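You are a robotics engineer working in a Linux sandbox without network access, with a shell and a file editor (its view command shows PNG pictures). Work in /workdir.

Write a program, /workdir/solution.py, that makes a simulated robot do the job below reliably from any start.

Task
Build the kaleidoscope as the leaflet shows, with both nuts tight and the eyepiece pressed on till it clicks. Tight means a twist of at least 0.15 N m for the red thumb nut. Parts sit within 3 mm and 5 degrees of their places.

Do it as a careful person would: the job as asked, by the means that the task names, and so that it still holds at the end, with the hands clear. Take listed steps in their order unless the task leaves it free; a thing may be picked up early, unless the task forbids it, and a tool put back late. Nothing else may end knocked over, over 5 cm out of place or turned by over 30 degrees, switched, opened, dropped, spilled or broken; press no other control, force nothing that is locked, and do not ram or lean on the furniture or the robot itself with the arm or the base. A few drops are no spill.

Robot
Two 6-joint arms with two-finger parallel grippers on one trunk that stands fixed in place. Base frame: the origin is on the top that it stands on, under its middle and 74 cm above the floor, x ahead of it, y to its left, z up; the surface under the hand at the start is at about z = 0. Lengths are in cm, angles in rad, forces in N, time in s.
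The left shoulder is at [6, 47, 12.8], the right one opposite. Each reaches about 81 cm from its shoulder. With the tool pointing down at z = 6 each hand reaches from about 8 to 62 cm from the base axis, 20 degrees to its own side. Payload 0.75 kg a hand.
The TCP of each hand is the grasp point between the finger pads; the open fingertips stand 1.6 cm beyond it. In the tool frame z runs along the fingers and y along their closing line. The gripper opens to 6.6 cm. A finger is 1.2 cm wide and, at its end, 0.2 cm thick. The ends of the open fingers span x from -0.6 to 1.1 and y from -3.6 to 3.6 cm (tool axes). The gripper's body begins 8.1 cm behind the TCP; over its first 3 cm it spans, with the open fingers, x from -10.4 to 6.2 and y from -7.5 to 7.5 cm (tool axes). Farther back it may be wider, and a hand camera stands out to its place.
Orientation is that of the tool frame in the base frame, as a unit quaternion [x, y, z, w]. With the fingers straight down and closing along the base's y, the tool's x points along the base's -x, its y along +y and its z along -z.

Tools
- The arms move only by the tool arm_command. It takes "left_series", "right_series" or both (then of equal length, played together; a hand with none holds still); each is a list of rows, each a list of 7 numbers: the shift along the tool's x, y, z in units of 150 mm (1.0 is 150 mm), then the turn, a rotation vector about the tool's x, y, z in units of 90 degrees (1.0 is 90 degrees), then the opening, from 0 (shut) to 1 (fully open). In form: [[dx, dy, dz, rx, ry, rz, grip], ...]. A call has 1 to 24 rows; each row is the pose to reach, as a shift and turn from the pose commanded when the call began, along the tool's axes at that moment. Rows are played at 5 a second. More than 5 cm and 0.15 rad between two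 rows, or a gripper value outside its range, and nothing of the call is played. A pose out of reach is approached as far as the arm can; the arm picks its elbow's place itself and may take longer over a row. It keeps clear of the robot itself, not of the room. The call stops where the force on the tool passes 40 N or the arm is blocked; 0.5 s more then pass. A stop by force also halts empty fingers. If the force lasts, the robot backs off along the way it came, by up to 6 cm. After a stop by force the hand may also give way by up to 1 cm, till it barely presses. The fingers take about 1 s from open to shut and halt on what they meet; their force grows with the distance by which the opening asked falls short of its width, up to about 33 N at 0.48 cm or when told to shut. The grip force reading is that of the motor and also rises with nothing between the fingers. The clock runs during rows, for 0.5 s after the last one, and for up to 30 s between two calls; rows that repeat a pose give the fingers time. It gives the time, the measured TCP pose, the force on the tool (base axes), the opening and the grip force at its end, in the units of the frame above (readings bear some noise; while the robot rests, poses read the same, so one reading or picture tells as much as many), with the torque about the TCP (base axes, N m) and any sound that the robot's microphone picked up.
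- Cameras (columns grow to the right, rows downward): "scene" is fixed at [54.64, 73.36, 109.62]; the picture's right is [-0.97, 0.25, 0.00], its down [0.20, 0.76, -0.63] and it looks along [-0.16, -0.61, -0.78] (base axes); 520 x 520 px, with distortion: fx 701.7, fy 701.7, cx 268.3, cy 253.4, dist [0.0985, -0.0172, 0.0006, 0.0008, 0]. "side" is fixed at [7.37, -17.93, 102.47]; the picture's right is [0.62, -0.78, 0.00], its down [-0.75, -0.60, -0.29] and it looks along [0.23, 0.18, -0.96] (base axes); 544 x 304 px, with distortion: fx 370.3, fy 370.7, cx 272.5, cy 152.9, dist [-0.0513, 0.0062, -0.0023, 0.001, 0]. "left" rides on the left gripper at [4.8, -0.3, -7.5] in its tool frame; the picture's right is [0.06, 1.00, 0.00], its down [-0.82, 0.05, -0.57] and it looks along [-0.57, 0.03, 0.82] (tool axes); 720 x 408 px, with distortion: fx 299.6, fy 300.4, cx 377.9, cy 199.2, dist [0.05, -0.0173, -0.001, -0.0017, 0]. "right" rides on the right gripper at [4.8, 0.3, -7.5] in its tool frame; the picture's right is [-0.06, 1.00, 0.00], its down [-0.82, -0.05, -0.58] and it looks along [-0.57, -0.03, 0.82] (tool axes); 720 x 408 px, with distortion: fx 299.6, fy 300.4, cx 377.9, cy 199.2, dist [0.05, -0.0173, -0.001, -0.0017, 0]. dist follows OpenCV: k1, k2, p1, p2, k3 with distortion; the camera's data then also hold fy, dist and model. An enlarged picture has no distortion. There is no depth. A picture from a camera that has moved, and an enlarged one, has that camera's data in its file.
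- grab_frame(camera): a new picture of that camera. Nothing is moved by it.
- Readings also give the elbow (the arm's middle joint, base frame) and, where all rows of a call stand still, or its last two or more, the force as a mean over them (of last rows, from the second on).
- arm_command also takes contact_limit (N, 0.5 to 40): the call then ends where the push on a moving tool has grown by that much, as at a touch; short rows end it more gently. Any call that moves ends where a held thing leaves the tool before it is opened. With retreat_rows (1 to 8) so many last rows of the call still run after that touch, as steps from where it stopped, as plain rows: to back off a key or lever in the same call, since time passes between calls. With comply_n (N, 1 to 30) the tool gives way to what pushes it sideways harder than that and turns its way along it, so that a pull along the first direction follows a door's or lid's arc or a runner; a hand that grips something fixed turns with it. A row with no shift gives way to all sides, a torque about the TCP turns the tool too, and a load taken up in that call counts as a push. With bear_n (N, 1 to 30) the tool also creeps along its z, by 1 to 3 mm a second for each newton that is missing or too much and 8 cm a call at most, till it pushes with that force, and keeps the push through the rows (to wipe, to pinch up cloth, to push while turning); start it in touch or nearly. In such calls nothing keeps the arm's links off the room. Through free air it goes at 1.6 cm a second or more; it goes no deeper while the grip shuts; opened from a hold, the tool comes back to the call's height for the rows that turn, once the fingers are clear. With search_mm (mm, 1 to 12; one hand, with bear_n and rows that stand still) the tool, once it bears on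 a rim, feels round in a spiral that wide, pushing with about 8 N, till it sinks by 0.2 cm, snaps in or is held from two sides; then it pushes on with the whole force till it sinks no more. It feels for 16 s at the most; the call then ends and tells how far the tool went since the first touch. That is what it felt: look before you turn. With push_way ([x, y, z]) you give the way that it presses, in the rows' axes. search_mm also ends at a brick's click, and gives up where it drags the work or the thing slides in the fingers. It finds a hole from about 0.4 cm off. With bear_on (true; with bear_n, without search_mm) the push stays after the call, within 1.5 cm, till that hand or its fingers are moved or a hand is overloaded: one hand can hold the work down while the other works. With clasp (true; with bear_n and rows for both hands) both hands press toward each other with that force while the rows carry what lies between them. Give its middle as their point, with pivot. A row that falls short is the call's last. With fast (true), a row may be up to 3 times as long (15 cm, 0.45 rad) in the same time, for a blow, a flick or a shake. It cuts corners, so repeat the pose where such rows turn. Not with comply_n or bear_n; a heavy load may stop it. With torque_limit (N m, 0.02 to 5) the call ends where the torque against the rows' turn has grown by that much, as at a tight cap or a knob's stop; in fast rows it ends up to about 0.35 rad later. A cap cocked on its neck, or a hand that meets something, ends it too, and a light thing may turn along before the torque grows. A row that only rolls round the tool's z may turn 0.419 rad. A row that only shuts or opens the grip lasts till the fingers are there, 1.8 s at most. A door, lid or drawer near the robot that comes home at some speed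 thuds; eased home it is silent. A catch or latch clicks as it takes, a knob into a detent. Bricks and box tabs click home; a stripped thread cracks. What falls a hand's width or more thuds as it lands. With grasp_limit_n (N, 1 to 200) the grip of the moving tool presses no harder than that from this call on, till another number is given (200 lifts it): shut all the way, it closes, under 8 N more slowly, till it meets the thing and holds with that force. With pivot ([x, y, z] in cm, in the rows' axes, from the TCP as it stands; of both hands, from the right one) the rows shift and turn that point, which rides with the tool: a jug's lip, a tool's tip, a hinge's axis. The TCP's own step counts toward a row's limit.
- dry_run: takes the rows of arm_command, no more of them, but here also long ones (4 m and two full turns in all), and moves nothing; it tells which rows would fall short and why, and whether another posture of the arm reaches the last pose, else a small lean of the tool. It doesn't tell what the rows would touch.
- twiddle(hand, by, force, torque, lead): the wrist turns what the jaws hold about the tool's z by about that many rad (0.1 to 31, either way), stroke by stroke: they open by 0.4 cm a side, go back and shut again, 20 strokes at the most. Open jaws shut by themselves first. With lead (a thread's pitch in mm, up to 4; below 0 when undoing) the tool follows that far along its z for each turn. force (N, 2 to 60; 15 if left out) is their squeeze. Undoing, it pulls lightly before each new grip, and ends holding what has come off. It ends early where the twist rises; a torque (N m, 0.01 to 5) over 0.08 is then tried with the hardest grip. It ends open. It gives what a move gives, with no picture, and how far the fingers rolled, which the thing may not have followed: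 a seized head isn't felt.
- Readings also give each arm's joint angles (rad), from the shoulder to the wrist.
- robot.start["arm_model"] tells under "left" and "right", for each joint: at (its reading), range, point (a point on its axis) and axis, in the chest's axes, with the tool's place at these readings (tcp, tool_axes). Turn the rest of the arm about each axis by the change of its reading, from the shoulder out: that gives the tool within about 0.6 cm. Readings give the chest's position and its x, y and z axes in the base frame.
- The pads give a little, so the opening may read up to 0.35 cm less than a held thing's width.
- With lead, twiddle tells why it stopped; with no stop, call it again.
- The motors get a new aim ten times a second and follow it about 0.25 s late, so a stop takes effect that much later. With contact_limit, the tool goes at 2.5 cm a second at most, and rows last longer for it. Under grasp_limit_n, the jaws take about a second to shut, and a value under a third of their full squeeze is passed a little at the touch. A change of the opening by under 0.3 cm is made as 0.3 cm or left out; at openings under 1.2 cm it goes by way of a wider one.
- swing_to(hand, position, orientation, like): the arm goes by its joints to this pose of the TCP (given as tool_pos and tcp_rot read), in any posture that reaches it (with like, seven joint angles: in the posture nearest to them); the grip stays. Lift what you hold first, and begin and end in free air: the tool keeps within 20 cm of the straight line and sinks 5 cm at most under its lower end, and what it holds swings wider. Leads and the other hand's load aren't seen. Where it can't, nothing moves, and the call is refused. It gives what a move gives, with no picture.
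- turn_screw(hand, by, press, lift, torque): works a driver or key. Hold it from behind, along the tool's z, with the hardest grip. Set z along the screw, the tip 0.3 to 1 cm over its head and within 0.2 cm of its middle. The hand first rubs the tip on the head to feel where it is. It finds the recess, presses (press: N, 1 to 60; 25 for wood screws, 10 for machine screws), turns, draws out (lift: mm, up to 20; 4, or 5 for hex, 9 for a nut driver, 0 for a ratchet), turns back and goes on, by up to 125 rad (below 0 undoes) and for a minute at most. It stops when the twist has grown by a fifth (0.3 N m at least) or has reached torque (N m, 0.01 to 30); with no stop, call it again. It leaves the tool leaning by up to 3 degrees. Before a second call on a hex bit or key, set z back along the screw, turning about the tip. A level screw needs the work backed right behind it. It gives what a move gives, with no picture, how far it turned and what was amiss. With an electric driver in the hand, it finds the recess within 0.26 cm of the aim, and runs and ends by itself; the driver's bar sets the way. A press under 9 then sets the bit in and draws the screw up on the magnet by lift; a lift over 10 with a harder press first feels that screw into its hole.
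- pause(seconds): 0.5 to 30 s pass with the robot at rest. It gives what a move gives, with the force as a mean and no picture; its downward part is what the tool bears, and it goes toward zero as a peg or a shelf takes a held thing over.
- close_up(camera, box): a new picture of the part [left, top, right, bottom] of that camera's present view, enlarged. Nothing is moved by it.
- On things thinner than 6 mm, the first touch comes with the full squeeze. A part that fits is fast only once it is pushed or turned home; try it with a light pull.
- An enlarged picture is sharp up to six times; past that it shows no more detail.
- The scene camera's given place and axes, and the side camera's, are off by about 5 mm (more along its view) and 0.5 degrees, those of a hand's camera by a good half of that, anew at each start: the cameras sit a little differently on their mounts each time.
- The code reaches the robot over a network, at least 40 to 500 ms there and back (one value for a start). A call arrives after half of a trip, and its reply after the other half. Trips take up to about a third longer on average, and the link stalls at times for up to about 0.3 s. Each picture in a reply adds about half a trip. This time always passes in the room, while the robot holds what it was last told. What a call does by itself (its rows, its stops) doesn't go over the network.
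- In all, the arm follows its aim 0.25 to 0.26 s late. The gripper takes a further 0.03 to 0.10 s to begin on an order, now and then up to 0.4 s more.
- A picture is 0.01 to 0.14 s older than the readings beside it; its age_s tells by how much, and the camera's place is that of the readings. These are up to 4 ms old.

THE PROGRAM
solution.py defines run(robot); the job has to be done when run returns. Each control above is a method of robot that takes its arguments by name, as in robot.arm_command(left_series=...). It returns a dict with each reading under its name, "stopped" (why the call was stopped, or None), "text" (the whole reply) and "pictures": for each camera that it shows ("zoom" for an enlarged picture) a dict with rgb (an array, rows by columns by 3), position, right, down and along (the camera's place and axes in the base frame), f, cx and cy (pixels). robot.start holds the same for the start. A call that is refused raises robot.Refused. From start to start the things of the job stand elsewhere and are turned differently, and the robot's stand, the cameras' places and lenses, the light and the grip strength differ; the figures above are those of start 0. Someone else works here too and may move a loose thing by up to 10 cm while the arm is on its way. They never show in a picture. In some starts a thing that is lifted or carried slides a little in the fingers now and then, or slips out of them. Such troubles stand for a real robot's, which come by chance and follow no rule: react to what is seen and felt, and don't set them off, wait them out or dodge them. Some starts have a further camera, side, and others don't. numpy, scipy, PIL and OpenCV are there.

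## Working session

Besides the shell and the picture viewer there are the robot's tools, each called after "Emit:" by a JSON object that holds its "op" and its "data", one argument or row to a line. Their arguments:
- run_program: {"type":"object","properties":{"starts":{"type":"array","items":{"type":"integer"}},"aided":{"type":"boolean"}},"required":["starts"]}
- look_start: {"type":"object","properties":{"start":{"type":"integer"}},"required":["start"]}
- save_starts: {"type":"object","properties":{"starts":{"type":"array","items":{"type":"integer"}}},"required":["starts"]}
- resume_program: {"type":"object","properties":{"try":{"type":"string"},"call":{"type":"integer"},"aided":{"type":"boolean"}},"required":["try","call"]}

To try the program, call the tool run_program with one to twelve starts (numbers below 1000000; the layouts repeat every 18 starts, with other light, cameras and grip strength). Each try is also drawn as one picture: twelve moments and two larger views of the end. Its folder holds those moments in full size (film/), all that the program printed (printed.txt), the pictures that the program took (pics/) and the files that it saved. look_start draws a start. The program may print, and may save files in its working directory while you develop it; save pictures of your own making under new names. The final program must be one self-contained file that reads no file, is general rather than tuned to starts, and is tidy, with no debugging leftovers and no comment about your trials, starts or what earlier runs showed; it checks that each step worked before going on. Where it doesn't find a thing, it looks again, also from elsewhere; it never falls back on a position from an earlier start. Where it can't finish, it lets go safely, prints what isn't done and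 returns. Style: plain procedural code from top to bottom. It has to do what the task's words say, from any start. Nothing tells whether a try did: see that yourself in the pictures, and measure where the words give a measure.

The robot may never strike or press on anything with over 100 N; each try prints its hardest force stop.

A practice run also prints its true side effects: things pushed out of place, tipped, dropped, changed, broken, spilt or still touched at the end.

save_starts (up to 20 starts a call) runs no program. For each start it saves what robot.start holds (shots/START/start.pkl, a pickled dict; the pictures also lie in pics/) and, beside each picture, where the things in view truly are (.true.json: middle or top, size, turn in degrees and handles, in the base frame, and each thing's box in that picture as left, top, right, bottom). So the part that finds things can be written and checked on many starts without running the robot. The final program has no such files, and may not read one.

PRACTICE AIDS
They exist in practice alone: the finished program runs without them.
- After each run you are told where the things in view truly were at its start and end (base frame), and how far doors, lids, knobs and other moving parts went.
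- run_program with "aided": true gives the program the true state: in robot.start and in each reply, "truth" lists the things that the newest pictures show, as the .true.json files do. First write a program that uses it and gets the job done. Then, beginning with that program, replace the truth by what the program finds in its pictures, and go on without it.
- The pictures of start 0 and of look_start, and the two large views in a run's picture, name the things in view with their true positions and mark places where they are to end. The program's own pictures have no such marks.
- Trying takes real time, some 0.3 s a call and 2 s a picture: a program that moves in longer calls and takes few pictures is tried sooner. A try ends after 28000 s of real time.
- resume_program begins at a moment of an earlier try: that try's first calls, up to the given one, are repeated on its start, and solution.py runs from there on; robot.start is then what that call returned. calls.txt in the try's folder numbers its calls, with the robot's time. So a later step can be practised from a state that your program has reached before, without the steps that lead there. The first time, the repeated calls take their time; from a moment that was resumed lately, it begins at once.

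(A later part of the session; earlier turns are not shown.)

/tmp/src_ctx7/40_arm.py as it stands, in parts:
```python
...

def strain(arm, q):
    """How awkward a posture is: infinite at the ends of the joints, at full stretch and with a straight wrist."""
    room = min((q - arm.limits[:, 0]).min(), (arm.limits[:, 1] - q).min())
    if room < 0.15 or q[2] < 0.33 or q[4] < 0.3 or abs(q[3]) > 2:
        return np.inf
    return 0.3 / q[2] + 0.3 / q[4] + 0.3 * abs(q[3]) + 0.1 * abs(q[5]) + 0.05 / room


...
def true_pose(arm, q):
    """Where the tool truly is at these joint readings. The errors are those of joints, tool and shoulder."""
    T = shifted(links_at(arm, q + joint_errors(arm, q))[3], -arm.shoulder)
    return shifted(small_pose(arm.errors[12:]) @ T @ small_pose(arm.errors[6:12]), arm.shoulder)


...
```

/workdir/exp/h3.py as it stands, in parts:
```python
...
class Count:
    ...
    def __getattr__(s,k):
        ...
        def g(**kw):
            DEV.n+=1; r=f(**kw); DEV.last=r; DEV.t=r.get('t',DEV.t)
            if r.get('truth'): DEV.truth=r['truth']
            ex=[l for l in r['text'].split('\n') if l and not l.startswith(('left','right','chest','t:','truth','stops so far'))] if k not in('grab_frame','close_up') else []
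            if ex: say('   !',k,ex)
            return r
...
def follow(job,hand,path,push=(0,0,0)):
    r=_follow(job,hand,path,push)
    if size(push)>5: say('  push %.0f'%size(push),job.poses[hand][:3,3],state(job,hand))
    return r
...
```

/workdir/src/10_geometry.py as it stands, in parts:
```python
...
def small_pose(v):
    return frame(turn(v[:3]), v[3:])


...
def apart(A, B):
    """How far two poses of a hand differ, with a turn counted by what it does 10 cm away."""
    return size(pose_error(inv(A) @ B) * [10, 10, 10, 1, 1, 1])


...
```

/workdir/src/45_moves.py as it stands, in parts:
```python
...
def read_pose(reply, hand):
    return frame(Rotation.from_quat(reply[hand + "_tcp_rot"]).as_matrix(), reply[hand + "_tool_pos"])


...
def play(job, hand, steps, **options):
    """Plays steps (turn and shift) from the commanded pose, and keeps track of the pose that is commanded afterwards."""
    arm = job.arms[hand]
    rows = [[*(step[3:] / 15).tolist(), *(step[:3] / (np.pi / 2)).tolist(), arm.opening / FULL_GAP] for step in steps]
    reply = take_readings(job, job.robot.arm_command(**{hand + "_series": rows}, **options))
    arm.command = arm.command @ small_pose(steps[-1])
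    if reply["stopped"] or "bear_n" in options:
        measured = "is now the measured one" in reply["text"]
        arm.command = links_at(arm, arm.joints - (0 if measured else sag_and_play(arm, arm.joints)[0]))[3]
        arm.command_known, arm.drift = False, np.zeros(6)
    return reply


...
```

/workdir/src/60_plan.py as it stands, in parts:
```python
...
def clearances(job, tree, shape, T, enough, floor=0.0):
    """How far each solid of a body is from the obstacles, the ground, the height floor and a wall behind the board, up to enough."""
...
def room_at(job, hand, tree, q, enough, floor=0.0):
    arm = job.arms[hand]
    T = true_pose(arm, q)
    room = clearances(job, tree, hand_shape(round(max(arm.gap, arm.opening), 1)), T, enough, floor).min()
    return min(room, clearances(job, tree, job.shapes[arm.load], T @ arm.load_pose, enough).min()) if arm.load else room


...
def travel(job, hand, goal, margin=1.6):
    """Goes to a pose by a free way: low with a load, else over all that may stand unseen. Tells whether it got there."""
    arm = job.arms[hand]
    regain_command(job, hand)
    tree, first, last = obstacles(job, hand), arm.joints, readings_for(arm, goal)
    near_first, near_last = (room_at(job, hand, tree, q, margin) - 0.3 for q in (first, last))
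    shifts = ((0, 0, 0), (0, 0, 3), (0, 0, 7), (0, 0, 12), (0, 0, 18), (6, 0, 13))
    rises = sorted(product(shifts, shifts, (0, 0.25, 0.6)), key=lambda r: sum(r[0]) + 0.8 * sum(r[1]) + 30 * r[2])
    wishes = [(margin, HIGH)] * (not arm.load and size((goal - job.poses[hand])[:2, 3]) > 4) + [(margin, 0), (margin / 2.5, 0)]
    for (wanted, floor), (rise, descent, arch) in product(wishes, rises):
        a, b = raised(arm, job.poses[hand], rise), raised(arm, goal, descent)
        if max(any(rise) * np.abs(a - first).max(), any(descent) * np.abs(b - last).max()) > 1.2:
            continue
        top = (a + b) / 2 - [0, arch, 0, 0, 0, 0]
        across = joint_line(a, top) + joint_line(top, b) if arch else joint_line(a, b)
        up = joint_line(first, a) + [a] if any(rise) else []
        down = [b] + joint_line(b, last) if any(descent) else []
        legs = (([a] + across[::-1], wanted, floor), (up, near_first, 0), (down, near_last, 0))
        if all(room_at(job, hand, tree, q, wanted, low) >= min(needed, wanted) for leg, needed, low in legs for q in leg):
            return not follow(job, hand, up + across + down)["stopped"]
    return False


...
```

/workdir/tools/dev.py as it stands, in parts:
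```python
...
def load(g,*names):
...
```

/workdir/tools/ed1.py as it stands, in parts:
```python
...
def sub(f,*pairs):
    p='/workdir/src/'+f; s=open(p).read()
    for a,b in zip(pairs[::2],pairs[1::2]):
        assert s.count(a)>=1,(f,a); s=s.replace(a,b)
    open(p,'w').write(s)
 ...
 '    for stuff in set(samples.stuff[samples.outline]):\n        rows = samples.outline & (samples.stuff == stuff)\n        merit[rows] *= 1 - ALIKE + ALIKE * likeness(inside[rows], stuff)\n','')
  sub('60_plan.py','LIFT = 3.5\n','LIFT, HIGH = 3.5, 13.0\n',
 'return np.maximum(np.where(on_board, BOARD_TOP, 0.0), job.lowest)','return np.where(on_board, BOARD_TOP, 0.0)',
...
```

```bash
cd /workdir && cat src/50_look.py | sed -n 1,120p; cat src/62_survey.py
```

```text
# ---------------------------------------------------------------- pictures

def camera_pose(picture):
    u, _, vt = np.linalg.svd(np.stack([picture["right"], picture["down"], picture["along"]], 1))
    return frame(u @ vt, picture["position"])


def view_of(job, camera, picture):
    if camera in HANDS:
        set_reading(job, camera, camera_pose(picture) @ inv(job.arms[camera].read_mount))
    blockers = [body for arm in job.arms.values() for body in arm_bodies(arm, arm.joints, arm.gap)] + [TRUNK]
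    return make_view(picture, camera, job.mounts[camera], blockers)


def full_view(job, camera):
    return view_of(job, camera, job.robot.grab_frame(camera=camera)["pictures"][camera])


def raw_pixels(job, camera, points):
    """Where points lie in a camera's own, distorted picture."""
    lens = job.robot.start["pictures"][camera]
    in_camera = apply(inv(job.poses[camera] @ job.mounts[camera]), points)
    rays = np.clip(in_camera[:, :2] / np.maximum(in_camera[:, 2:], 0.1), -1.3, 1.3)
    k1, k2 = lens.get("dist", (0, 0))[:2]
    square = (rays ** 2).sum(1, keepdims=True)
    return rays * (1 + k1 * square + k2 * square ** 2) * lens["f"] + [lens["cx"], lens["cy"]]


def close_view(job, camera, points, margin):
    """An enlarged picture that holds these points, with a margin (cm) round them."""
    limit = np.array(job.robot.start["pictures"][camera]["rgb"].shape[1::-1])
    pixels = np.clip(raw_pixels(job, camera, (np.asarray(points)[:, None] + box_corners([-margin] * 3, [margin] * 3)).reshape(-1, 3)), 0, limit)
    half = limit * np.clip((np.ptp(pixels, axis=0) / limit).max(), 1 / 6, 1) / 2
    middle = np.clip((pixels.min(0) + pixels.max(0)) / 2, half, limit - half)
    box = np.concatenate([middle - half, middle + half]).round().astype(int).tolist()
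    return view_of(job, camera, job.robot.close_up(camera=camera, box=box)["pictures"]["zoom"])


def looking_pose(job, hand, target, heading, elevation, distance, cant=0.0):
    """The tool pose from which the hand's camera has the target in the middle of its picture."""
    along = turn_z(heading) @ [np.cos(elevation), 0, -np.sin(elevation)]
    right = turn_z(heading) @ [0, 1, 0]
    R = np.stack([right, np.cross(along, right), along], 1) @ turn_z(cant)
    return frame(R, target - along * distance) @ inv(job.mounts[hand])


# ---------------------------------------------------------------- calibration

POSE_NOISE = np.diag([0.12 * DEG] * 3 + [0.04] * 3) ** 2


def fit_mount(job, hand):
    """Finds where the hand's camera truly sits, from the edges of its own fingers."""
    view = full_view(job, hand)
    view.holder, view.mount, view.blockers = "camera", np.eye(4), []
    poses, shapes = {"camera": job.mounts[hand], hand: np.eye(4)}, {hand: hand_shape(job.arms[hand].gap)}
    ties = [tie("camera", hand, job.mounts[hand], 0.35, [0.2, 0.2, 0.4])]
    poses["camera"] = shifted(poses["camera"], -best_shift(view, hand, poses, shapes, 0.8)[0])
    fit = adjust(poses, shapes, [(view, hand)], ties)
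    if match(fit, hand)[0] > 0.5:
        job.mounts[hand] = fit.poses["camera"]
    return match(fit, hand)[0]


def calibration_slopes(job, hand, q):
    """How a sighting of the foot changes with both arms' errors and with the foot's pose."""
    arm, slopes, first = job.arms[hand], np.zeros((6, 42)), 18 * HANDS.index(hand)
    back = inv(true_pose(arm, q))
    by_joints = adjoint(inv(small_pose(arm.errors[6:12]))) @ joint_slopes(arm, q + joint_errors(arm, q))
    slopes[:, first:first + 18] = np.hstack([by_joints, np.eye(6), adjoint(back @ frame(None, arm.shoulder))])
    slopes[:, 36:] = -adjoint(back @ job.poses["foot"])
    return slopes


def calibrate(job, records, expected):
    """Fits the arms' errors and the foot's pose to sightings of it; gives the normal matrix and the misfits."""
    of_arm = np.concatenate([np.array([1.2, 0.5, 1.2, 3, 2, 3]) * DEG, [0.25 * DEG] * 3, [0.08] * 3, [0.3 * DEG] * 3, [0.3, 0.3, 0.2]])
    prior = np.concatenate([of_arm, of_arm, [0.01 * DEG, 0.01 * DEG, 3 * DEG, 1.5, 1.5, 0.01]]) ** -2.0
    misfits = np.zeros(len(records))
    for _ in range(5):
        foot = job.poses["foot"]
        normal = np.diag(prior)
        right = -prior * np.concatenate([job.arms[hand].errors for hand in HANDS] + [pose_error(inv(expected) @ foot)])
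        for k, (hand, q, hand_in_foot, weight) in enumerate(records):
            slopes = calibration_slopes(job, hand, q)
            error = pose_error(inv(true_pose(job.arms[hand], q)) @ foot @ hand_in_foot)
            misfits[k] = np.sqrt(error @ weight @ error)
            normal += slopes.T @ weight @ slopes
            right += slopes.T @ weight @ error
        step = np.linalg.solve(normal, right)
        job.arms["left"].errors += step[:18]
        job.arms["right"].errors += step[18:36]
        job.poses["foot"] = foot @ small_pose(step[36:])
    for hand, arm in job.arms.items():
        job.poses[hand] = true_pose(arm, arm.joints)
    return normal, misfits


def foot_record(job, hand, radius):
    """Measures where the hand is against the foot, which may be radius off its expected place; None if it isn't seen."""
    view = close_view(job, hand, points_of(job, "foot")[::20], 0.75 * radius)
    camera, fits = job.poses[hand] @ view.mount, []
    for angle in (0, -2, 2):
        foot = camera @ frame(turn_z(angle * radius * DEG)) @ inv(camera) @ job.poses["foot"]
        poses = {**job.poses, "foot": shifted(foot, best_shift(view, "foot", {**job.poses, "foot": foot}, job.shapes, radius)[0])}
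        ties = [tie("foot", "base", poses["foot"], 3, 2)]
        fits.append(adjust(adjust(poses, job.shapes, [(view, "foot")], ties, 0.7).poses, job.shapes, [(view, "foot")], ties, 0.15))
    fit = max(fits, key=lambda f: match(f, "foot")[0])
    if match(fit, "foot")[0] < CLEAR:
        return None
    hand_in_foot = inv(fit.poses["foot"]) @ job.poses[hand]
    carry = adjoint(inv(hand_in_foot))
    return hand, job.arms[hand].joints, hand_in_foot, np.linalg.inv(2 * carry @ fit.covariance @ carry.T + POSE_NOISE)


# ---------------------------------------------------------------- looking round

MIDDLE, TABLE = np.array([30.0, -5.0, 0.0]), (38, 60)


def clear_the_view(job, attempt):
    """Takes the hands up and aside, differently at each attempt, and measures where their cameras sit."""
    for hand, arm in job.arms.items():
        regain_command(job, hand)
        side, arm.opening = np.sign(arm.shoulder[1]), FULL_GAP
        goal = frame(tool_turn(-side * (1 - 0.15 * attempt)), [27 - 4 * attempt, (40 - 8 * attempt) * side, 27 + 3 * attempt])
        follow(job, hand, joint_line(arm.joints, readings_for(arm, goal)))
        fit_mount(job, hand)


def viewpoints(job, hand, targets, margin):
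    """Free postures from which the hand's camera looks at one of the targets."""
    arm, tree, rng, found = job.arms[hand], obstacles(job, hand), job.rng, []
    for _ in range(2500):
        T = looking_pose(job, hand, rng.choice(targets), rng.uniform(-np.pi, np.pi), rng.uniform(20, 80) * DEG,
                         rng.uniform(24, 34), rng.normal(0, 0.25))
        q = joints_for(arm, T)
        if T[2, 3] > 18 and abs(T[1, 3]) < 55 and abs(q[5]) < 2.6 and strain(arm, q) < 1.6 and room_at(job, hand, tree, q, margin, HIGH) >= margin:
            found.append(q)
            if len(found) == 70:
                break
    return found


def calibrate_arms(job):
    """Each hand looks at the foot from the postures that tell most about its joints' errors. Tells whether the sightings agree."""
    records, expected = [], job.poses["foot"]
    for hand, arm in job.arms.items():
        choice = viewpoints(job, hand, [apply(job.poses["foot"], UP * 4)], 5)
        for _ in range(min(11, len(choice))):
            normal, misfits = calibrate(job, records, expected)
            while max(misfits, default=0) > 4.5:
                records.pop(misfits.argmax())
                normal, misfits = calibrate(job, records, expected)
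            count = sum(record[0] == hand for record in records)
            if count >= 5:
                break
            spread = np.linalg.inv(normal)
            gains = [np.linalg.slogdet(POSE_NOISE + slopes @ spread @ slopes.T)[1] - 0.5 * np.abs(q - arm.joints).max()
                     for q in choice for slopes in [calibration_slopes(job, hand, q)]]
            if travel(job, hand, true_pose(arm, choice.pop(int(np.argmax(gains)))), 4):
                records += filter(None, [foot_record(job, hand, 4.0 if count < 2 else 1.5)])
        stand_by(job, [hand])
    misfits = calibrate(job, records, expected)[1]
    return all(sum(record[0] == hand for record in records) >= 4 for hand in HANDS) and misfits.max() < 6


def still_view(job, camera, points=None, margin=0.0):
    """A picture, whole or of these points, that is placed in the base frame and stays of use after the hand has moved on."""
    view = full_view(job, camera) if points is None else close_view(job, camera, points, margin)
    view.holder, view.mount = "base", job.poses[camera] @ view.mount
    view.free = 1 - cv2.dilate(covered(view, view.blockers), np.ones((9, 9))).astype(np.float32)
    balance(job, view, points is None)
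    return view


def sighting_gain(job, hand, q, cells):
    """What a picture from this posture would tell about the place of a thing in each cell."""
    arm, neighbour = job.arms[hand], job.arms[other(hand)]
    camera = true_pose(arm, q) @ job.mounts[hand]
    x, y, z = apply(inv(camera), cells).T
    bodies = arm_bodies(arm, q, FULL_GAP)[:1] + arm_bodies(neighbour, neighbour.joints, neighbour.gap)[:2]
    bodies += [(job.shapes[name], job.poses[name]) for name in job.poses if name in job.shapes]
    seen = (np.abs(x) < z) & (np.abs(y) < 0.58 * z) & ~hidden(cells, camera[:3, 3], bodies)
    rays = unit(cells - camera[:3, 3])
    return (np.eye(3) - rays[:, :, None] * rays[:, None]) * (seen * (30 / np.maximum(z, 20)) ** 2)[:, None, None]


def look_round(job, cells, count, closely=None):
    """Pictures from every camera, and from the count postures of the free hands that show most of the cells.

    They are whole pictures, or enlarged ones of the points given as closely.
    """
    hands, options = [hand for hand in HANDS if not job.arms[hand].load], []
    stand_by(job)
    for hand in hands:
        options += [(hand, q, sighting_gain(job, hand, q, cells)) for q in viewpoints(job, hand, cells, 3)]
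    views = [still_view(job, camera, closely) for camera in job.mounts if closely is None or in_view(job, camera, closely.mean(0))]
    known, chosen = 0.15 * np.eye(3) + sum(sighting_gain(job, hand, job.arms[hand].joints, cells) for hand in HANDS), []
    for _ in range(min(count, len(options))):
        chosen.append(options.pop(int(np.argmax([np.linalg.slogdet(known + gain)[1].sum() for _, _, gain in options]))))
        known = known + chosen[-1][2]
    for hand in hands:
        arm, postures = job.arms[hand], [q for h, q, _ in chosen if h == hand]
        while postures:
            postures.sort(key=lambda q: -len(joint_line(arm.joints, q)))
            if travel(job, hand, true_pose(arm, postures.pop()), 2.5):
                views.append(still_view(job, hand, closely))
        stand_by(job, [hand])
    return views


def cells_round(job, around, radius):
    """Points over the table, within radius of a point, that a hand can reach."""
    cells = np.array(list(product(np.arange(2, 68, 4.0), np.arange(-66, 56, 4.0), [2.0])))
    reach = np.array([np.linalg.norm((cells - arm.shoulder)[:, :2], axis=1) for arm in job.arms.values()]).min(0)
    cells = cells[(reach > 12) & (reach < 70)]
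    distances = np.linalg.norm((cells - around)[:, :2], axis=1)
    return cells[distances < radius + distances.min()]


def find_station(job):
    """Finds the board and the foot, in the first of the cameras that shows both clearly."""
    for attempt in range(3):
        clear_the_view(job, attempt)
        for camera in sorted(job.mounts, key=lambda c: c in HANDS):
            views = [still_view(job, camera)]
            if find_fixture(job, views, "foot") and find_fixture(job, views, "board"):
                return True
            for name in ("foot", "board", "leaflet"):
                job.poses.pop(name, None)
    return False


def aim_camera(job, view):
    """Corrects a fixed camera's pose, and that of its still view, by the foot, the board and the leaflet."""
    loose = SimpleNamespace(**{**vars(view), "holder": view.camera, "mount": np.eye(4)})
    poses, given = dict(job.poses), job.poses[view.camera]
    poses[view.camera] = shifted(given, -best_shift(loose, "foot", poses, job.shapes, 4)[0])
    sightings = [(loose, name) for name in ("foot", "board", "leaflet")]
    fit = adjust(poses, job.shapes, sightings, [tie(view.camera, "base", given, 0.6, [0.6, 0.6, 1])], 0.5)
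    if match(fit, "foot")[0] > SEEN:
        view.mount = job.poses[view.camera] = fit.poses[view.camera]


def survey(job):
    """Finds the board and the foot, measures the arms against them, and gives pictures of the whole table."""
    for _ in range(3):
        if find_station(job) and calibrate_arms(job):
            views = look_round(job, cells_round(job, MIDDLE, 70), 8)
            if find_fixture(job, [view for view in views if view.camera in HANDS], "board"):
                for view in views:
                    if view.camera not in HANDS:
                        aim_camera(job, view)
                return views
    return None


def find_at(job, name, places):
    """Looks closely at the first of these places, one by one, till the part is clearly seen at one of them."""
    for T in places[:5]:
        middle = middle_of(job, name, T)
        radius = np.linalg.norm(apply(T, job.shapes[name].cloud) - middle, axis=1).max() + 0.3
        cube = box_corners([-1] * 3, [1] * 3)
        T, score = best_pose(job, look_round(job, middle + 0.7 * cube, 2, middle + radius * cube), name, T)
        if score > CLEAR:
            job.poses[name] = T @ frame(turn_y(np.pi), UP * 1.8) if name == "spacer" and T[2, 2] < 0 else T
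            return True
    return False


def search_for(job, name):
    """Looks for a part in its seat, round the place where it was last, all over the table and on top of other things."""
    last = job.last_seen.get(name, MIDDLE) * [1, 1, 0]
    if PARTS[name].host in ("foot", *job.seats) and size((last - seat_of(job, name)[:3, 3])[:2]) < 2:
        if find_foot_again(job) and find_at(job, name, [seat_of(job, name)]):
            return True
    for middle, half, count, lifts in ((last, (16, 16), 3, (0, 2.6)), (MIDDLE, TABLE, 8, (0,)),
                                       (last, (16, 16), 4, (0, 1.4, 2.6, 5, 7, 10.6)), (MIDDLE, TABLE, 8, (0, 1.4))):
        views = look_round(job, cells_round(job, middle, max(half)), count)
        if find_at(job, name, likely_places(job, views, name, grid(middle, half, 0.5), lifts)):
            return True
    return False


def find_foot_again(job):
    return any(find_fixture(job, look_round(job, cells_round(job, job.poses["foot"][:3, 3], 12), count), "foot") for count in (2, 5))
```

```bash
cd /workdir && cat > /tmp/a.py <<'EOF'
import json,glob,numpy as np
np.set_printoptions(precision=2,suppress=True,linewidth=200)
for f in sorted(glob.glob('runs/024_start9/pics/*.json')):
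    n=int(f.split('/')[-1][:3])
    if 120<n<200:
        j=json.load(open(f))
        if j['position'][2]<70: print(n,np.array(j['position']),np.array(j['along']),'%.2f'%j['right'][2])
EOF
./py /tmp/a.py; sed -n 1,28p runs/024_start9/log.txt | cut -c1-200
```

```text
122 [ 24.9  -35.33  32.18] [ 0.14  0.8  -0.58] -0.02
123 [24.09 37.27 31.76] [ 0.12 -0.85 -0.51] -0.05
126 [ 46.17 -29.01  27.51] [-0.41  0.34 -0.84] 0.08
130 [ 20.02 -13.31  24.89] [ 0.66 -0.28 -0.7 ] -0.10
134 [ 24.91 -35.46  32.18] [ 0.14  0.81 -0.58] -0.02
136 [24.04 37.29 31.8 ] [ 0.12 -0.85 -0.51] -0.05
140 [10.03 -6.2  26.47] [ 0.21  0.13 -0.97] 0.06
146 [20.8  -1.36 26.84] [-0.19 -0.11 -0.98] -0.01
151 [ 24.82 -35.36  32.12] [ 0.14  0.81 -0.58] -0.02
152 [24.17 37.15 31.85] [ 0.13 -0.85 -0.51] -0.05
157 [12.67 -1.58 27.05] [ 0.17  0.09 -0.98] -0.00
161 [24.49  1.9  26.67] [-0.3   0.01 -0.95] -0.03
165 [ 24.88 -35.46  32.17] [ 0.14  0.81 -0.57] -0.02
168 [35.03 30.69 26.95] [ 0.26 -0.   -0.97] 0.00
172 [58.55 43.04 25.32] [-0.53 -0.43 -0.73] 0.01
175 [ 24.8  -35.5   32.15] [ 0.14  0.81 -0.57] -0.02
176 [24.31 37.17 31.82] [ 0.13 -0.85 -0.51] -0.05
179 [30.47 20.78 24.87] [ 0.53 -0.46 -0.71] 0.00
183 [38.66 -8.67 24.65] [ 0.18  0.73 -0.66] 0.22
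186 [ 24.95 -35.28  32.22] [ 0.14  0.81 -0.58] -0.02
190 [30.07 42.46 25.5 ] [-0.43 -0.46 -0.78] 0.07
193 [11.84 28.2  27.04] [ 0.17 -0.03 -0.98] 0.01
196 [ 24.89 -35.33  32.19] [ 0.14  0.81 -0.58] -0.03
  10 #7   find_fixture 1 foot -> True cpu 0.6
  10 #7   find_fixture 1 board -> True cpu 0.8
  10 #7  find_station -> True cpu 1.6
  82 #35  calibrate_arms -> True cpu 3.1
 140 #61  look_round d1 12
 140 #61  find_fixture 10 board -> True cpu 2.5
 164 #71  look_round d2 5
 164 #71    best_pose orange wheel 0.85 [ 23.64 -26.72   2.1 ] lean 0
 187 #82  look_round d3 6
 187 #82    best_pose blue wheel 0.88 [34.88 19.65  2.11] lean 0
 214 #93  look_round d4 6
 214 #93    best_pose arm 0.81 [ 42.31 -11.9    1.73] lean 0
 236 #104  look_round d5 6
 236 #104    best_pose tube 0.83 [ 35.27 -21.14   6.56] lean 0
 268 #118  look_round d6 6
 268 #118    best_pose axle nut 0.81 [16.64 -3.1   1.34] lean 28
 297 #130  look_round d7 6
 297 #130    best_pose post nut 0.66 [16.36  1.92  1.38] lean 90
 317 #139  look_round d8 5
 317 #139    best_pose eyepiece 0.80 [41.5  30.27  2.2 ] lean 0
 340 #149  look_round d9 6
 340 #149    best_pose prism 0.75 [42.83  9.09  6.89] lean 0
 360 #158  look_round d10 5
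 360 #158    best_pose spacer 0.86 [15.69 28.12  0.99] lean 90
 389 #170  look_round d11 5
 389 #170    best_pose mirror 0.47 [21.71 49.06  1.01] lean 92
 418 #183  look_round d12 6
 418 #183    best_pose mirror 0.80 [19.36 11.88  2.07] lean 0
```

```bash
cd /workdir && sed -i 's/120<n<200/194<n<240/' /tmp/a.py && ./py /tmp/a.py; sed -n 156,186p runs/024_start9/calls.txt | tr '\n' ';'
```

```text
196 [ 24.89 -35.33  32.19] [ 0.14  0.81 -0.58] -0.03
201 [30.87 44.01 27.09] [-0.36  0.18 -0.92] 0.13
205 [ 4.23 51.57 36.29] [ 0.55  0.23 -0.8 ] -0.08
211 [ 24.88 -35.38  32.25] [ 0.14  0.81 -0.57] -0.03
212 [29.6  52.28 40.49] [ 0.49 -0.71 -0.5 ] -0.07
216 [38.33 38.23 34.6 ] [-0.12 -0.41 -0.9 ] -0.09
220 [34.92 15.1  34.95] [ 0.09  0.4  -0.91] 0.11
226 [27.27 18.38 17.49] [-0.2   0.11 -0.97] 0.23
231 [ 24.87 -35.4   32.27] [ 0.14  0.81 -0.57] -0.03
232 [25.26 17.03 13.81] [-0.2   0.13 -0.97] 0.24
156 354.8 s arm_command;157 355.2 s close_up;158 359.5 s arm_command;159 362.8 s close_up;160 363.3 s close_up;161 363.8 s close_up;162 368.9 s arm_command;163 371.3 s arm_command;164 371.6 s close_up;165 376.7 s arm_command;166 378.8 s arm_command;167 380.4 s arm_command;168 380.8 s close_up;169 385.9 s arm_command;170 388.6 s arm_command;171 394.3 s arm_command;172 395.1 s close_up;173 395.6 s close_up;174 396.2 s close_up;175 396.7 s close_up;176 401.7 s arm_command;177 403.3 s arm_command;178 403.7 s close_up;179 408.8 s arm_command;180 412.1 s arm_command;181 412.4 s close_up;182 414.6 s arm_command;183 417.5 s arm_command;184 420.4 s arm_command;185 423.6 s arm_command;186 428.8 s arm_command;
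```

```bash
cd /workdir && cat > solution.py <<'EOF'
def run(robot):
    print([l for l in robot.start["text"].split("\n") if not l.startswith(("right_", "chest", "truth"))], robot.start["stopped"])
EOF
echo ok
```

```text
ok
```

Emit:
{"op": "resume_program", "data": {
  "try": "024_start9",
  "call": 166
}}

```text
start 9: the program ran to its end; ended at 379 s after 0 calls; force stops 0; side effects: none; picture: runs/030_start9/film.png
truly, at the start (base frame, cm): kaleidoscope foot middle [31.0, 1.0, 6.8], turned -90.0 degrees; round mirror middle [19.0, 11.7, 2.0], turned -163.0 degrees; black spacer middle [15.3, 27.9, 0.9], turned 90.0 degrees; blue glass wheel middle [34.5, 19.5, 2.0], turned -172.0 degrees; orange glass wheel middle [23.4, -26.9, 2.0], turned -77.0 degrees; wooden arm middle [42.0, -12.0, 1.7], turned -90.0 degrees; brass tube middle [35.0, -21.3, 6.4], turned -59.0 degrees; mirror prism middle [42.5, 9.0, 6.9], turned -90.0 degrees; red thumb nut middle [16.0, 1.7, 1.2], turned 91.0 degrees; red thumb nut middle [16.3, -3.3, 1.2], turned -112.0 degrees; black eyepiece middle [41.1, 30.1, 2.2], turned -147.0 degrees; kaleidoscope board middle [42.5, 1.0, 1.6], turned -90.0 degrees; kaleidoscope leaflet middle [57.2, 1.0, 14.3], turned -90.0 degrees; blue glass block middle [30.8, 37.7, 1.1], turned -100.0 degrees; white glass block middle [39.8, 38.3, 1.1], turned -105.0 degrees; blue glass block middle [22.5, 37.8, 1.1], turned 75.0 degrees
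truly, at the end (base frame, cm): kaleidoscope foot middle [31.0, 1.0, 6.8], turned -90.0 degrees; round mirror middle [19.0, 11.7, 2.0], turned -163.0 degrees; black spacer middle [15.3, 27.9, 0.9], turned 90.0 degrees; blue glass wheel middle [34.5, 19.5, 2.0], turned -172.0 degrees; orange glass wheel middle [23.4, -26.9, 2.0], turned -77.0 degrees; wooden arm middle [42.0, -12.0, 1.7], turned -90.0 degrees; brass tube middle [35.0, -21.3, 6.4], turned -59.0 degrees; mirror prism middle [42.5, 9.0, 6.9], turned -90.0 degrees; red thumb nut middle [16.0, 1.7, 1.2], turned 91.0 degrees; red thumb nut middle [16.3, -3.3, 1.2], turned -112.0 degrees; black eyepiece middle [41.1, 30.1, 2.2], turned -147.0 degrees; green glass block middle [22.2, 49.3, 1.1], turned -15.0 degrees; blue glass block middle [22.5, 37.8, 1.1], turned 75.0 degrees; blue glass block middle [30.6, 48.5, 1.1], turned -30.0 degrees; kaleidoscope board middle [42.5, 1.0, 1.6], turned -90.0 degrees; panel frame middle [31.0, 67.0, 0.8], turned -90.0 degrees
['t: 378.8', 'left_tool_pos: [8.82, 53.79, 34.41]', 'left_tcp_rot: [-0.218, 0.975, -0.04, 0.019]', 'left_contact_force: [-0.3, -0.3, -2.6]', 'left_ft_torque: [0.1, -0.05, 0.02]', 'left_finger_gap: 6.59', 'left_gripper_force: 0.1', 'left_joint angles: [-1.36, -0.784, 0.0, 1.789, 0.08, 2.192, -0.874]', 'left_elbow: [2.41, 30.4, 38.28]', 'left hand out of reach, approached as far as the arm can: row 6 (row 6: joint 5 at its end (1 is at the shoulder); short by 1.0 cm and 0.052 rad)', "left joints allow a turn about the tool's z of: [2.094, -3.84]"] None
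```

```bash
cd /workdir && cat src/00_head.py src/10_geometry.py && sed -n 28,60p runs/024_start9/log.txt | cut -c1-250 && ./py - <<'EOF'
import pickle,numpy as np
s=pickle.load(open('shots/9/start.pkl','rb'))
print(s['arm_model']['left']['range'],s['arm_model']['left']['at'])
EOF
sed -i 's/194<n<240/236<n<300/' /tmp/a.py && ./py /tmp/a.py
```

```text
"""Builds the kaleidoscope in the order of its leaflet.

Every part has a small solid model whose edges are fitted to the pictures. The hand that works and
the hand that watches are fitted together with the parts, so each move is a measured difference.
Lengths are in cm, angles in rad, poses are 4 x 4 matrices in the base frame.
"""
from functools import lru_cache
from itertools import product
from types import SimpleNamespace

import cv2
import numpy as np
from scipy.spatial import ConvexHull, cKDTree
from scipy.spatial.transform import Rotation

HANDS = ("left", "right")
UP = np.array([0.0, 0.0, 1.0])
DEG = np.pi / 180


# ---------------------------------------------------------------- geometry

def unit(v):
    v = np.asarray(v, float)
    return v / np.maximum(np.linalg.norm(v, axis=-1, keepdims=True), 1e-12)


def size(v):
    return float(np.linalg.norm(v))


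def turn(rotvec):
    return cv2.Rodrigues(np.asarray(rotvec, float))[0]


def turn_of(R):
    return Rotation.from_matrix(R).as_rotvec()


def turn_between(a, b):
    """The least turn that takes direction a to direction b."""
    axis = np.cross(unit(a), unit(b))
    angle = np.arctan2(size(axis), unit(a) @ unit(b))
    if size(axis) < 1e-9:
        axis = np.cross(a, [0.6, 0.8, 0.0])
    return turn(unit(axis) * angle)


def frame(R=None, p=(0, 0, 0)):
    T = np.eye(4)
    if R is not None:
        T[:3, :3] = R
    T[:3, 3] = p
    return T


def inv(T):
    return frame(T[:3, :3].T, -T[:3, :3].T @ T[:3, 3])


def apply(T, points):
    return np.asarray(points, float) @ T[:3, :3].T + T[:3, 3]


def shifted(T, shift):
    return frame(T[:3, :3], T[:3, 3] + shift)


def small_pose(v):
    return frame(turn(v[:3]), v[3:])


def pose_error(T):
    return np.concatenate([turn_of(T[:3, :3]), T[:3, 3]])


def apart(A, B):
    """How far two poses of a hand differ, with a turn counted by what it does 10 cm away."""
    return size(pose_error(inv(A) @ B) * [10, 10, 10, 1, 1, 1])


def cross_matrix(v):
    return np.array([[0, -v[2], v[1]], [v[2], 0, -v[0]], [-v[1], v[0], 0]])


def adjoint(T):
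    A = np.zeros((6, 6))
    A[:3, :3] = A[3:, 3:] = T[:3, :3]
    A[3:, :3] = cross_matrix(T[:3, 3]) @ T[:3, :3]
    return A


def lean_of(T):
    return float(np.arccos(np.clip(T[2, 2], -1, 1)))


def heading_of(v):
    return float(np.arctan2(v[1], v[0]))


def levelled(T, z):
    return frame(turn(UP * heading_of(T[:3, 0])), [*T[:2, 3], z])


def tool_turn(heading, tilt=0.0):
    """Fingers down, the hand camera looking along the heading, the fingers leaning that way by tilt."""
    return turn(UP * heading) @ turn([0, -tilt, 0]) @ np.diag([-1.0, 1.0, -1.0])


def blend(A, B, share):
    R = turn(turn_of(B[:3, :3] @ A[:3, :3].T) * share) @ A[:3, :3]
    return frame(R, A[:3, 3] + (B[:3, 3] - A[:3, 3]) * share)

 418 #183    best_pose mirror 0.80 [19.36 11.88  2.07] lean 0
 424 #185    plan_move spacer -> left lean 60 cost 3.6 open 3.5 place None cpu 0.3
 429 #187      sight d13 left 1   spacer 0.89/2 mm[0.1 0.1 0. ] deg[-0. -0. -0.]
 436 #189       settle False 2 [  67.4 -101.    28.9]
 436 #189         trail mm[  67.4 -101.    28.9] dq[  2.5   8.  -17.4 -15.1   1.8 -42.7] drift[0. 0. 0. 0. 0. 0.] F [3.3, -1.7, -2.3] T [0.02, -0.03, -0.02] gap 3.5
 436 #193         trail q [-0.68  0.43  1.86 -0.7   1.17 -1.24] d14
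 443 #196     LOSE spacer [14.8  28.13  0.99] truth ([15.3, 27.9, 0.9], 90.0, 90, [-0.2, 2.0])
 443 #196    pick_up spacer left lean 60 cost 3.6 open 3.5 place None -> False cpu 0.2
 467 #208         ! arm_command ['stopped in row 12 (left hand): the force on the tool passed its limit at 43 N (the readings are from after the stop); the commanded pose is now the measured one']
 467 #208     travel left [10.59 16.69 20.5 ] 2.5 -> False cpu 0.0
 468 #209     travel left [27.93 36.55 20.28] 2.5 -> False cpu 0.2
 468 #209     travel left [26.05 30.29 26.68] -> False cpu 0.2
 468 #209     look_round d15 5
 468 #209     travel left [26.05 30.29 26.68] -> False cpu 0.3
 468 #212     travel left [13.4  25.45 17.84] 2.5 -> False cpu 0.2
 468 #212     travel left [27.12 38.35 18.86] 2.5 -> False cpu 0.2
 468 #212     travel left [26.05 30.29 26.68] -> False cpu 0.2
 468 #212     look_round d16 3
 468 #212       best_pose spacer 0.83 [15.76 28.09  0.99] lean 90
 468 #212    search_for spacer -> True cpu 3.8
 468 #212    travel left [26.05 30.29 26.68] -> False cpu 0.2
 468 #212    plan_move spacer -> left lean 45 cost 4.0 open 3.5 place None cpu 0.3
 468 #212     travel left [19.15 28.11  4.9 ] -> False cpu 0.2
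 468 #213     LOSE spacer [14.86 28.08  0.98] truth ([15.3, 27.9, 0.9], 90.0, 90, [-0.2, 2.0])
 468 #213    pick_up spacer left lean 45 cost 4.0 open 3.5 place None -> False cpu 0.2
 468 #213     travel left [26.05 30.29 26.68] -> False cpu 0.3
 468 #217     travel left [-1.1  18.82 19.82] 2.5 -> False cpu 0.2
 468 #217     travel left [22.89 35.65 21.64] 2.5 -> False cpu 0.2
 468 #217     travel left [22.61 20.52 19.99] 2.5 -> False cpu 0.3
 468 #217     travel left [26.05 30.29 26.68] -> False cpu 0.2
 468 #217     look_round d17 4
 468 #217     travel left [26.05 30.29 26.68] -> False cpu 0.2
 468 #220     travel left [15.18 16.47 18.76] 2.5 -> False cpu 0.2
[[-3.05433, 3.05433], [-1.81514, 1.22173], [0.0, 0.0], [0.03491, 3.10669], [-3.05433, 3.05433], [-1.8326, 2.19911], [-3.05433, 3.05433]] [0.89535, 0.22323, 0.0, 1.26728, -0.00017, 1.66766, 0.88942]
242 [ 24.86 -35.41  32.27] [ 0.14  0.81 -0.57] -0.03
243 [37.07 23.   24.92] [ 0.63 -0.22 -0.75] -0.40
247 [49.6   2.13 26.39] [-0.4  -0.05 -0.92] 0.40
251 [ 24.86 -35.41  32.28] [ 0.14  0.81 -0.57] -0.03
255 [ 24.86 -35.41  32.28] [ 0.14  0.81 -0.57] -0.03
256 [66.73 29.74 11.31] [-0.32 -0.68 -0.66] 0.75
259 [ 24.86 -35.41  32.28] [ 0.14  0.81 -0.57] -0.03
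263 [ 24.86 -35.41  32.28] [ 0.14  0.81 -0.57] -0.03
264 [66.74 29.77 11.36] [-0.32 -0.68 -0.66] 0.75
267 [ 24.86 -35.41  32.28] [ 0.14  0.81 -0.57] -0.03
271 [ 24.86 -35.41  32.28] [ 0.14  0.81 -0.57] -0.03
272 [66.75 29.78 11.4 ] [-0.32 -0.68 -0.66] 0.75
275 [ 24.86 -35.41  32.28] [ 0.14  0.81 -0.57] -0.03
279 [ 24.86 -35.41  32.28] [ 0.14  0.81 -0.57] -0.03
280 [66.77 29.78 11.4 ] [-0.32 -0.68 -0.66] 0.75
283 [ 24.86 -35.41  32.28] [ 0.14  0.81 -0.57] -0.03
287 [ 24.86 -35.41  32.28] [ 0.14  0.81 -0.57] -0.03
288 [66.77 29.79 11.42] [-0.32 -0.68 -0.66] 0.75
291 [ 24.86 -35.41  32.28] [ 0.14  0.81 -0.57] -0.03
295 [ 24.86 -35.41  32.28] [ 0.14  0.81 -0.57] -0.03
296 [66.78 29.79 11.43] [-0.32 -0.68 -0.66] 0.75
299 [14.59 -0.25 24.4 ] [ 0.33  0.68 -0.66] 0.23
```

```bash
cd /workdir && cp -r src /tmp/src_ctx8 && cat > /tmp/e.py <<'EOF'
from ed1 import sub
sub('40_arm.py','''def strain(arm, q):
    """How awkward a posture is: infinite at the ends of the joints, at full stretch and with a straight wrist."""
    room = min((q - arm.limits[:, 0]).min(), (arm.limits[:, 1] - q).min())
''','''def joint_room(arm, q):
    return min((q - arm.limits[:, 0]).min(), (arm.limits[:, 1] - q).min())


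def strain(arm, q):
    """How awkward a posture is: infinite at the ends of the joints, at full stretch and with a straight wrist."""
    room = joint_room(arm, q)
''')
sub('45_moves.py','''    arm.command = arm.command @ small_pose(steps[-1])
    if reply["stopped"] or "bear_n" in options:
''','''    arm.command = arm.command @ small_pose(steps[-1])
    if "out of reach" in reply["text"] or apart(arm.command, read_pose(reply, hand)) > 6:
        reply["stopped"] = reply["stopped"] or "fell short"
    if reply["stopped"] or "bear_n" in options:
''')
sub('60_plan.py','''    arm = job.arms[hand]
    T = true_pose(arm, q)
    room = clearances(''','''    arm = job.arms[hand]
    if joint_room(arm, q) < 0.06 or q[4] < 0.12:
        return -np.inf
    T = true_pose(arm, q)
    room = clearances(''',
'''(0, 0, 18), (6, 0, 13))
    rises = sorted(product(shifts, shifts, (0, 0.25, 0.6)), key=lambda r: sum(r[0]) + 0.8 * sum(r[1]) + 30 * r[2])''',
'''(0, 0, 18), (6, 0, 13), (-7, 0, 13))
    rises = sorted(product(shifts, shifts, (0, 0.25, 0.6)), key=lambda r: np.abs(r[0]).sum() + 0.8 * np.abs(r[1]).sum() + 30 * r[2])''',
'''            return not follow(job, hand, up + across + down)["stopped"]''',
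'''            return not follow(job, hand, up + across + down)["stopped"] and apart(job.poses[hand], goal) < 3''')
EOF
cd tools && ../py /tmp/e.py; cd ..; sed -i "s/l.startswith(('left','right','chest'/l.startswith(('left_','right_','left joints allow','right joints allow','chest'/" exp/h3.py; grep -n "startswith" exp/h3.py | cut -c1-220; diff -r /tmp/src_ctx8 src | head -60
```

```text
15:            ex=[l for l in r['text'].split('\n') if l and not l.startswith(('left_','right_','left joints allow','right joints allow','chest','t:','truth','stops so far'))] if k not in('grab_frame','close_up') else []
diff -r /tmp/src_ctx8/40_arm.py src/40_arm.py
55a56,59
> def joint_room(arm, q):
>     return min((q - arm.limits[:, 0]).min(), (arm.limits[:, 1] - q).min())
> 
> 
58c62
<     room = min((q - arm.limits[:, 0]).min(), (arm.limits[:, 1] - q).min())
---
>     room = joint_room(arm, q)
diff -r /tmp/src_ctx8/45_moves.py src/45_moves.py
34a35,36
>     if "out of reach" in reply["text"] or apart(arm.command, read_pose(reply, hand)) > 6:
>         reply["stopped"] = reply["stopped"] or "fell short"
diff -r /tmp/src_ctx8/60_plan.py src/60_plan.py
44a45,46
>     if joint_room(arm, q) < 0.06 or q[4] < 0.12:
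>         return -np.inf
61,62c63,64
<     shifts = ((0, 0, 0), (0, 0, 3), (0, 0, 7), (0, 0, 12), (0, 0, 18), (6, 0, 13))
<     rises = sorted(product(shifts, shifts, (0, 0.25, 0.6)), key=lambda r: sum(r[0]) + 0.8 * sum(r[1]) + 30 * r[2])
---
>     shifts = ((0, 0, 0), (0, 0, 3), (0, 0, 7), (0, 0, 12), (0, 0, 18), (6, 0, 13), (-7, 0, 13))
>     rises = sorted(product(shifts, shifts, (0, 0.25, 0.6)), key=lambda r: np.abs(r[0]).sum() + 0.8 * np.abs(r[1]).sum() + 30 * r[2])
74c76
<             return not follow(job, hand, up + across + down)["stopped"]
---
>             return not follow(job, hand, up + across + down)["stopped"] and apart(job.poses[hand], goal) < 3
```

```bash
cd /workdir && for s in 0 7; do echo == $s; grep -nE "pick_up prism|sight_prism|sight d[0-9]+ .*prism|settle False|trail|plan_move prism|LOSE|mirror" runs/024_start$s/log.txt | cut -c1-230 | tail -32; done
```

```text
== 0
26: 347 #163    best_pose mirror 0.82 [27.87 18.56  2.05] lean 0
42: 410 #196    plan_move mirror -> left lean 15 cost 2.5 open 5.5 place None cpu 0.5
43: 414 #198      sight d16 left 1   mirror 0.87/21 mm[-0.3  0.5 -0.1] deg[ 0.1  0.2 -0. ]
45: 420 #201    pick_up mirror left lean 15 cost 2.5 open 5.5 place None -> True cpu 0.1
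46: 434 #208      sight d17 left 3   foot 0.85/292 mm[-0.5 -1.   0.1] deg[-0.1 -0.1  0.1] | mirror 0.81/56 mm[ 0.6 -0.3  0.6] deg[-0.1 -0.3 -0. ]
49: 448 #218      sight d18 left 3   foot 0.84/280 mm[ 0.2 -0.2  0.1] deg[ 0.   0.1 -0. ] | mirror 0.79/48 mm[ 0.5 -0.9  0.6] deg[ 0.2  0.1 -0.2]
50: 448 #218       held_in mirror True [0.01 0.03 0.05] lean 0.4
51: 452 #220    insert left mirror -> True cpu 2.1
52: 452 #222     sight d19 left 2   foot 0.83/177 mm[-0.1 -0.   0.3] deg[-0.   0.1  0. ] | mirror 0.74/38 mm[ 0.1 -0.2  0.6] deg[-0.2 -0.5  0. ]
53: 452 #224    is_seated mirror True [0.02 0.01 0.03] lean 0.5 truth ([34.1, -7.5, 3.9], -91.0, 0, [2.9, 4.8]) foot ([34.0, -7.3, 6.8], -75.0, 0, [1.0, 12.5])
54: 452 #224   mount_part mirror -> True cpu 3.0
55: 452 #224  do_step mirror -> True cpu 3.0
214:1025 #595    plan_move prism -> right lean 45 cost 2.6 open 4.6 place None cpu 0.4
215:1029 #597      sight d62 right 1   prism 0.49/24 mm[-1.9  7.1 -1. ] deg[-0.8 -4.   7.1]
216:1029 #597    pick_up prism right lean 45 cost 2.6 open 4.6 place None -> False cpu 0.1
217:1035 #599    plan_move prism -> right lean 30 cost 2.8 open 4.6 place None cpu 0.3
218:1041 #602      sight d63 right 1   prism 0.73/27 mm[ 0.9 -9.1  0.1] deg[ 2.1  4.1 -6.5]
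219:1041 #602    pick_up prism right lean 30 cost 2.8 open 4.6 place None -> False cpu 0.1
220:1047 #604    plan_move prism -> right lean 60 cost 4.1 open 4.6 place None cpu 0.3
221:1052 #606      sight d64 right 1   prism 0.78/23 mm[0.4 2.6 0.1] deg[-1.2 -1.6 -0.2]
223:1059 #611    pick_up prism right lean 60 cost 4.1 open 4.6 place None -> True cpu 0.1
224:1065 #616      sight d65 right 3   foot 0.82/128 mm[ 0.5  0.6 -0.5] deg[0.1 0.1 0.2] | arm 0.86/65 mm[ 0.4  0.4 -0.8] deg[ 0.1  0.1 -0.1] | tube 0.78/84 mm[ 0.1  1.2 -0.9] deg[ 0.8 -1.  -0.1] | prism 0.77/96 mm[ 2.7 -6.6 -0.3]
229:1094 #628      sight d66 right 3   foot 0.84/132 mm[-0.8 -0.7  0.6] deg[ 0.  -0.  -0.2] | arm 0.82/65 mm[-0.9 -0.8  0.3] deg[-0.2 -0.2  0. ] | tube 0.74/82 mm[ 0.2 -1.2 -0.2] deg[-0.2  0.2  0. ] | prism 0.80/101 mm[8.8 0.8 1.1
239:1111 #641      sight d67 right 3   foot 0.85/138 mm[1.1 0.2 0.3] deg[-0.2 -0.2 -0. ] | arm 0.85/67 mm[1.  0.4 0.6] deg[-0.2 -0.3  0.2] | tube 0.80/90 mm[1.1 0.7 1.3] deg[-0.1  0.   0.2] | prism 0.73/46 mm[-4.3  1.  -0.7] deg[ 
242:1115 #645     sight d68 right 2   foot 0.86/70 mm[-0.4  0.1  0.1] deg[-0.1 -0.1  0. ] | arm 0.85/31 mm[-0.3 -0.   0.3] deg[ 0.  -0.1 -0.1] | tube 0.81/57 mm[-0.  -0.1 -0.3] deg[-0.8  0.5  0.1] | prism 0.77/22 mm[ 0.5 -1.1  0.2
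== 7
49: 399 #204         trail q [-0.72  1.12  0.51 -0.03  1.5   1.07] d17
50: 402 #206    pick_up mirror left lean 0 cost 4.2 open 5.5 place None -> True cpu 0.3
51: 416 #213      sight d18 left 3 ALT  foot 0.85/290 mm[ 0.4  0.1 -0.1] deg[-0.  -0.1 -0.1] | mirror 0.74/54 mm[-9.5 10.5  4.5] deg[13.7 49.4 -1.8]
53: 416 #213    insert left mirror -> False cpu 1.6
54: 428 #217       sight d19 left 1   mirror 0.48/26 mm[ 0.7 -0.6  1.1] deg[-2.7  1.3  1. ]
56: 434 #221     put_down left mirror [14.  8.  0.] 5.5 -> None cpu 1.1
57: 434 #221    set_aside left mirror -> None cpu 1.1
58: 450 #226    plan_move mirror -> right lean 0 cost 1.9 open 5.5 place None cpu 0.5
59: 458 #229      sight d20 right 1   mirror 0.88/26 mm[21.6 -9.5  0.4] deg[ 1.   2.1 -0.1]
60: 458 #229    pick_up mirror right lean 0 cost 1.9 open 5.5 place None -> False cpu 0.1
61: 466 #232    plan_move mirror -> right lean 15 cost 2.9 open 5.5 place None cpu 0.5
62: 474 #235      sight d21 right 1   mirror 0.84/25 mm[-0.9 -0.4  0.4] deg[ 0.1 -0.  -0. ]
64: 480 #239    pick_up mirror right lean 15 cost 2.9 open 5.5 place None -> True cpu 0.1
65: 490 #245      sight d22 right 3   foot 0.85/337 mm[-1.9  3.3  0.2] deg[-0.   0.   0.1] | mirror 0.81/50 mm[-0.2 -0.8 -0.6] deg[ 0.1 -0.3  0.2]
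69: 506 #257      sight d23 right 3   foot 0.83/307 mm[ 0.2 -0.2  0.1] deg[-0.1 -0.  -0.1] | mirror 0.77/38 mm[1.3 0.1 0.3] deg[-0.2 -0.2  0.2]
70: 506 #257       held_in mirror True [ 0.03 -0.08  0.03] lean 0.8
71: 510 #259    insert right mirror -> True cpu 2.6
72: 510 #261     sight d24 right 2   foot 0.85/214 mm[-0.2  0.1 -0.4] deg[0. 0. 0.] | mirror 0.76/31 mm[ 0.4  0.6 -0.5] deg[0.2 0.2 0. ]
73: 510 #263    is_seated mirror True [ 0.02 -0.07 -0.01] lean 0.2 truth ([29.7, -5.0, 3.9], 68.0, 0, [2.9, 4.8]) foot ([29.7, -5.2, 6.8], 116.0, 0, [1.0, 12.5])
74: 510 #263   mount_part mirror -> True cpu 7.9
75: 510 #263  do_step mirror -> True cpu 7.9
229:1101 #641     LOSE tube [ 50.03 -41.25   5.85] truth ([50.1, -46.4, 2.1], 2.0, 93, [-1.3, 5.5])
257:1246 #717    plan_move prism -> right lean 30 cost 2.3 open 4.6 place None cpu 0.3
258:1251 #719      sight d72 right 1  UNSEEN prism 0.46/27 mm[-3.6 -0.3 -1.2] deg[ 1.6 -1.7  4.1]
259:1251 #720     LOSE prism [47.44  3.78  1.06] truth ([47.3, 3.9, 6.9], -90.0, 0, [1.0, 12.8])
260:1251 #720    pick_up prism right lean 30 cost 2.3 open 4.6 place None -> False cpu 0.1
265:1301 #745    plan_move prism -> right lean 30 cost 2.5 open 4.6 place None cpu 0.3
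266:1306 #747      sight d75 right 1   prism 0.47/27 mm[-3.9  2.6 -1.3] deg[ 1.1 -3.   5.2]
268:1312 #751    pick_up prism right lean 30 cost 2.5 open 4.6 place None -> True cpu 0.1
269:1321 #756      sight d76 right 3   foot 0.86/158 mm[-0.9 -0.5 -0.2] deg[0.3 0.1 0.2] | arm 0.84/79 mm[-0.9 -0.6 -0.2] deg[0.1 0.1 0.1] | tube 0.84/80 mm[-0.7  0.5 -0.2] deg[0.6 0.7 0.1] | prism 0.73/112 mm[ 4.3 -5.9  1.5] deg[
279:1342 #772      sight d77 right 3   foot 0.86/145 mm[ 0.2 -0.9  0. ] deg[-0.3  0.1 -0.1] | arm 0.84/94 mm[ 0.1 -0.8 -0.2] deg[-0.2  0.2 -0.1] | tube 0.86/93 mm[ 0.  -1.8 -0.2] deg[-0.6 -0.9 -0.1] | prism 0.80/44 mm[-2.3 -2.6 -1
282:1346 #776     sight d78 right 2   foot 0.86/76 mm[-0.3  0.5  0. ] deg[ 0.  -0.1  0. ] | arm 0.87/50 mm[ 0.2  0.2 -0.2] deg[ 0. -0. -0.] | tube 0.88/55 mm[ 0.1 -0.1 -0.2] deg[-0.2 -0.2 -0.2] | prism 0.59/22 mm[-0.1 -0.6  0.6] d
```

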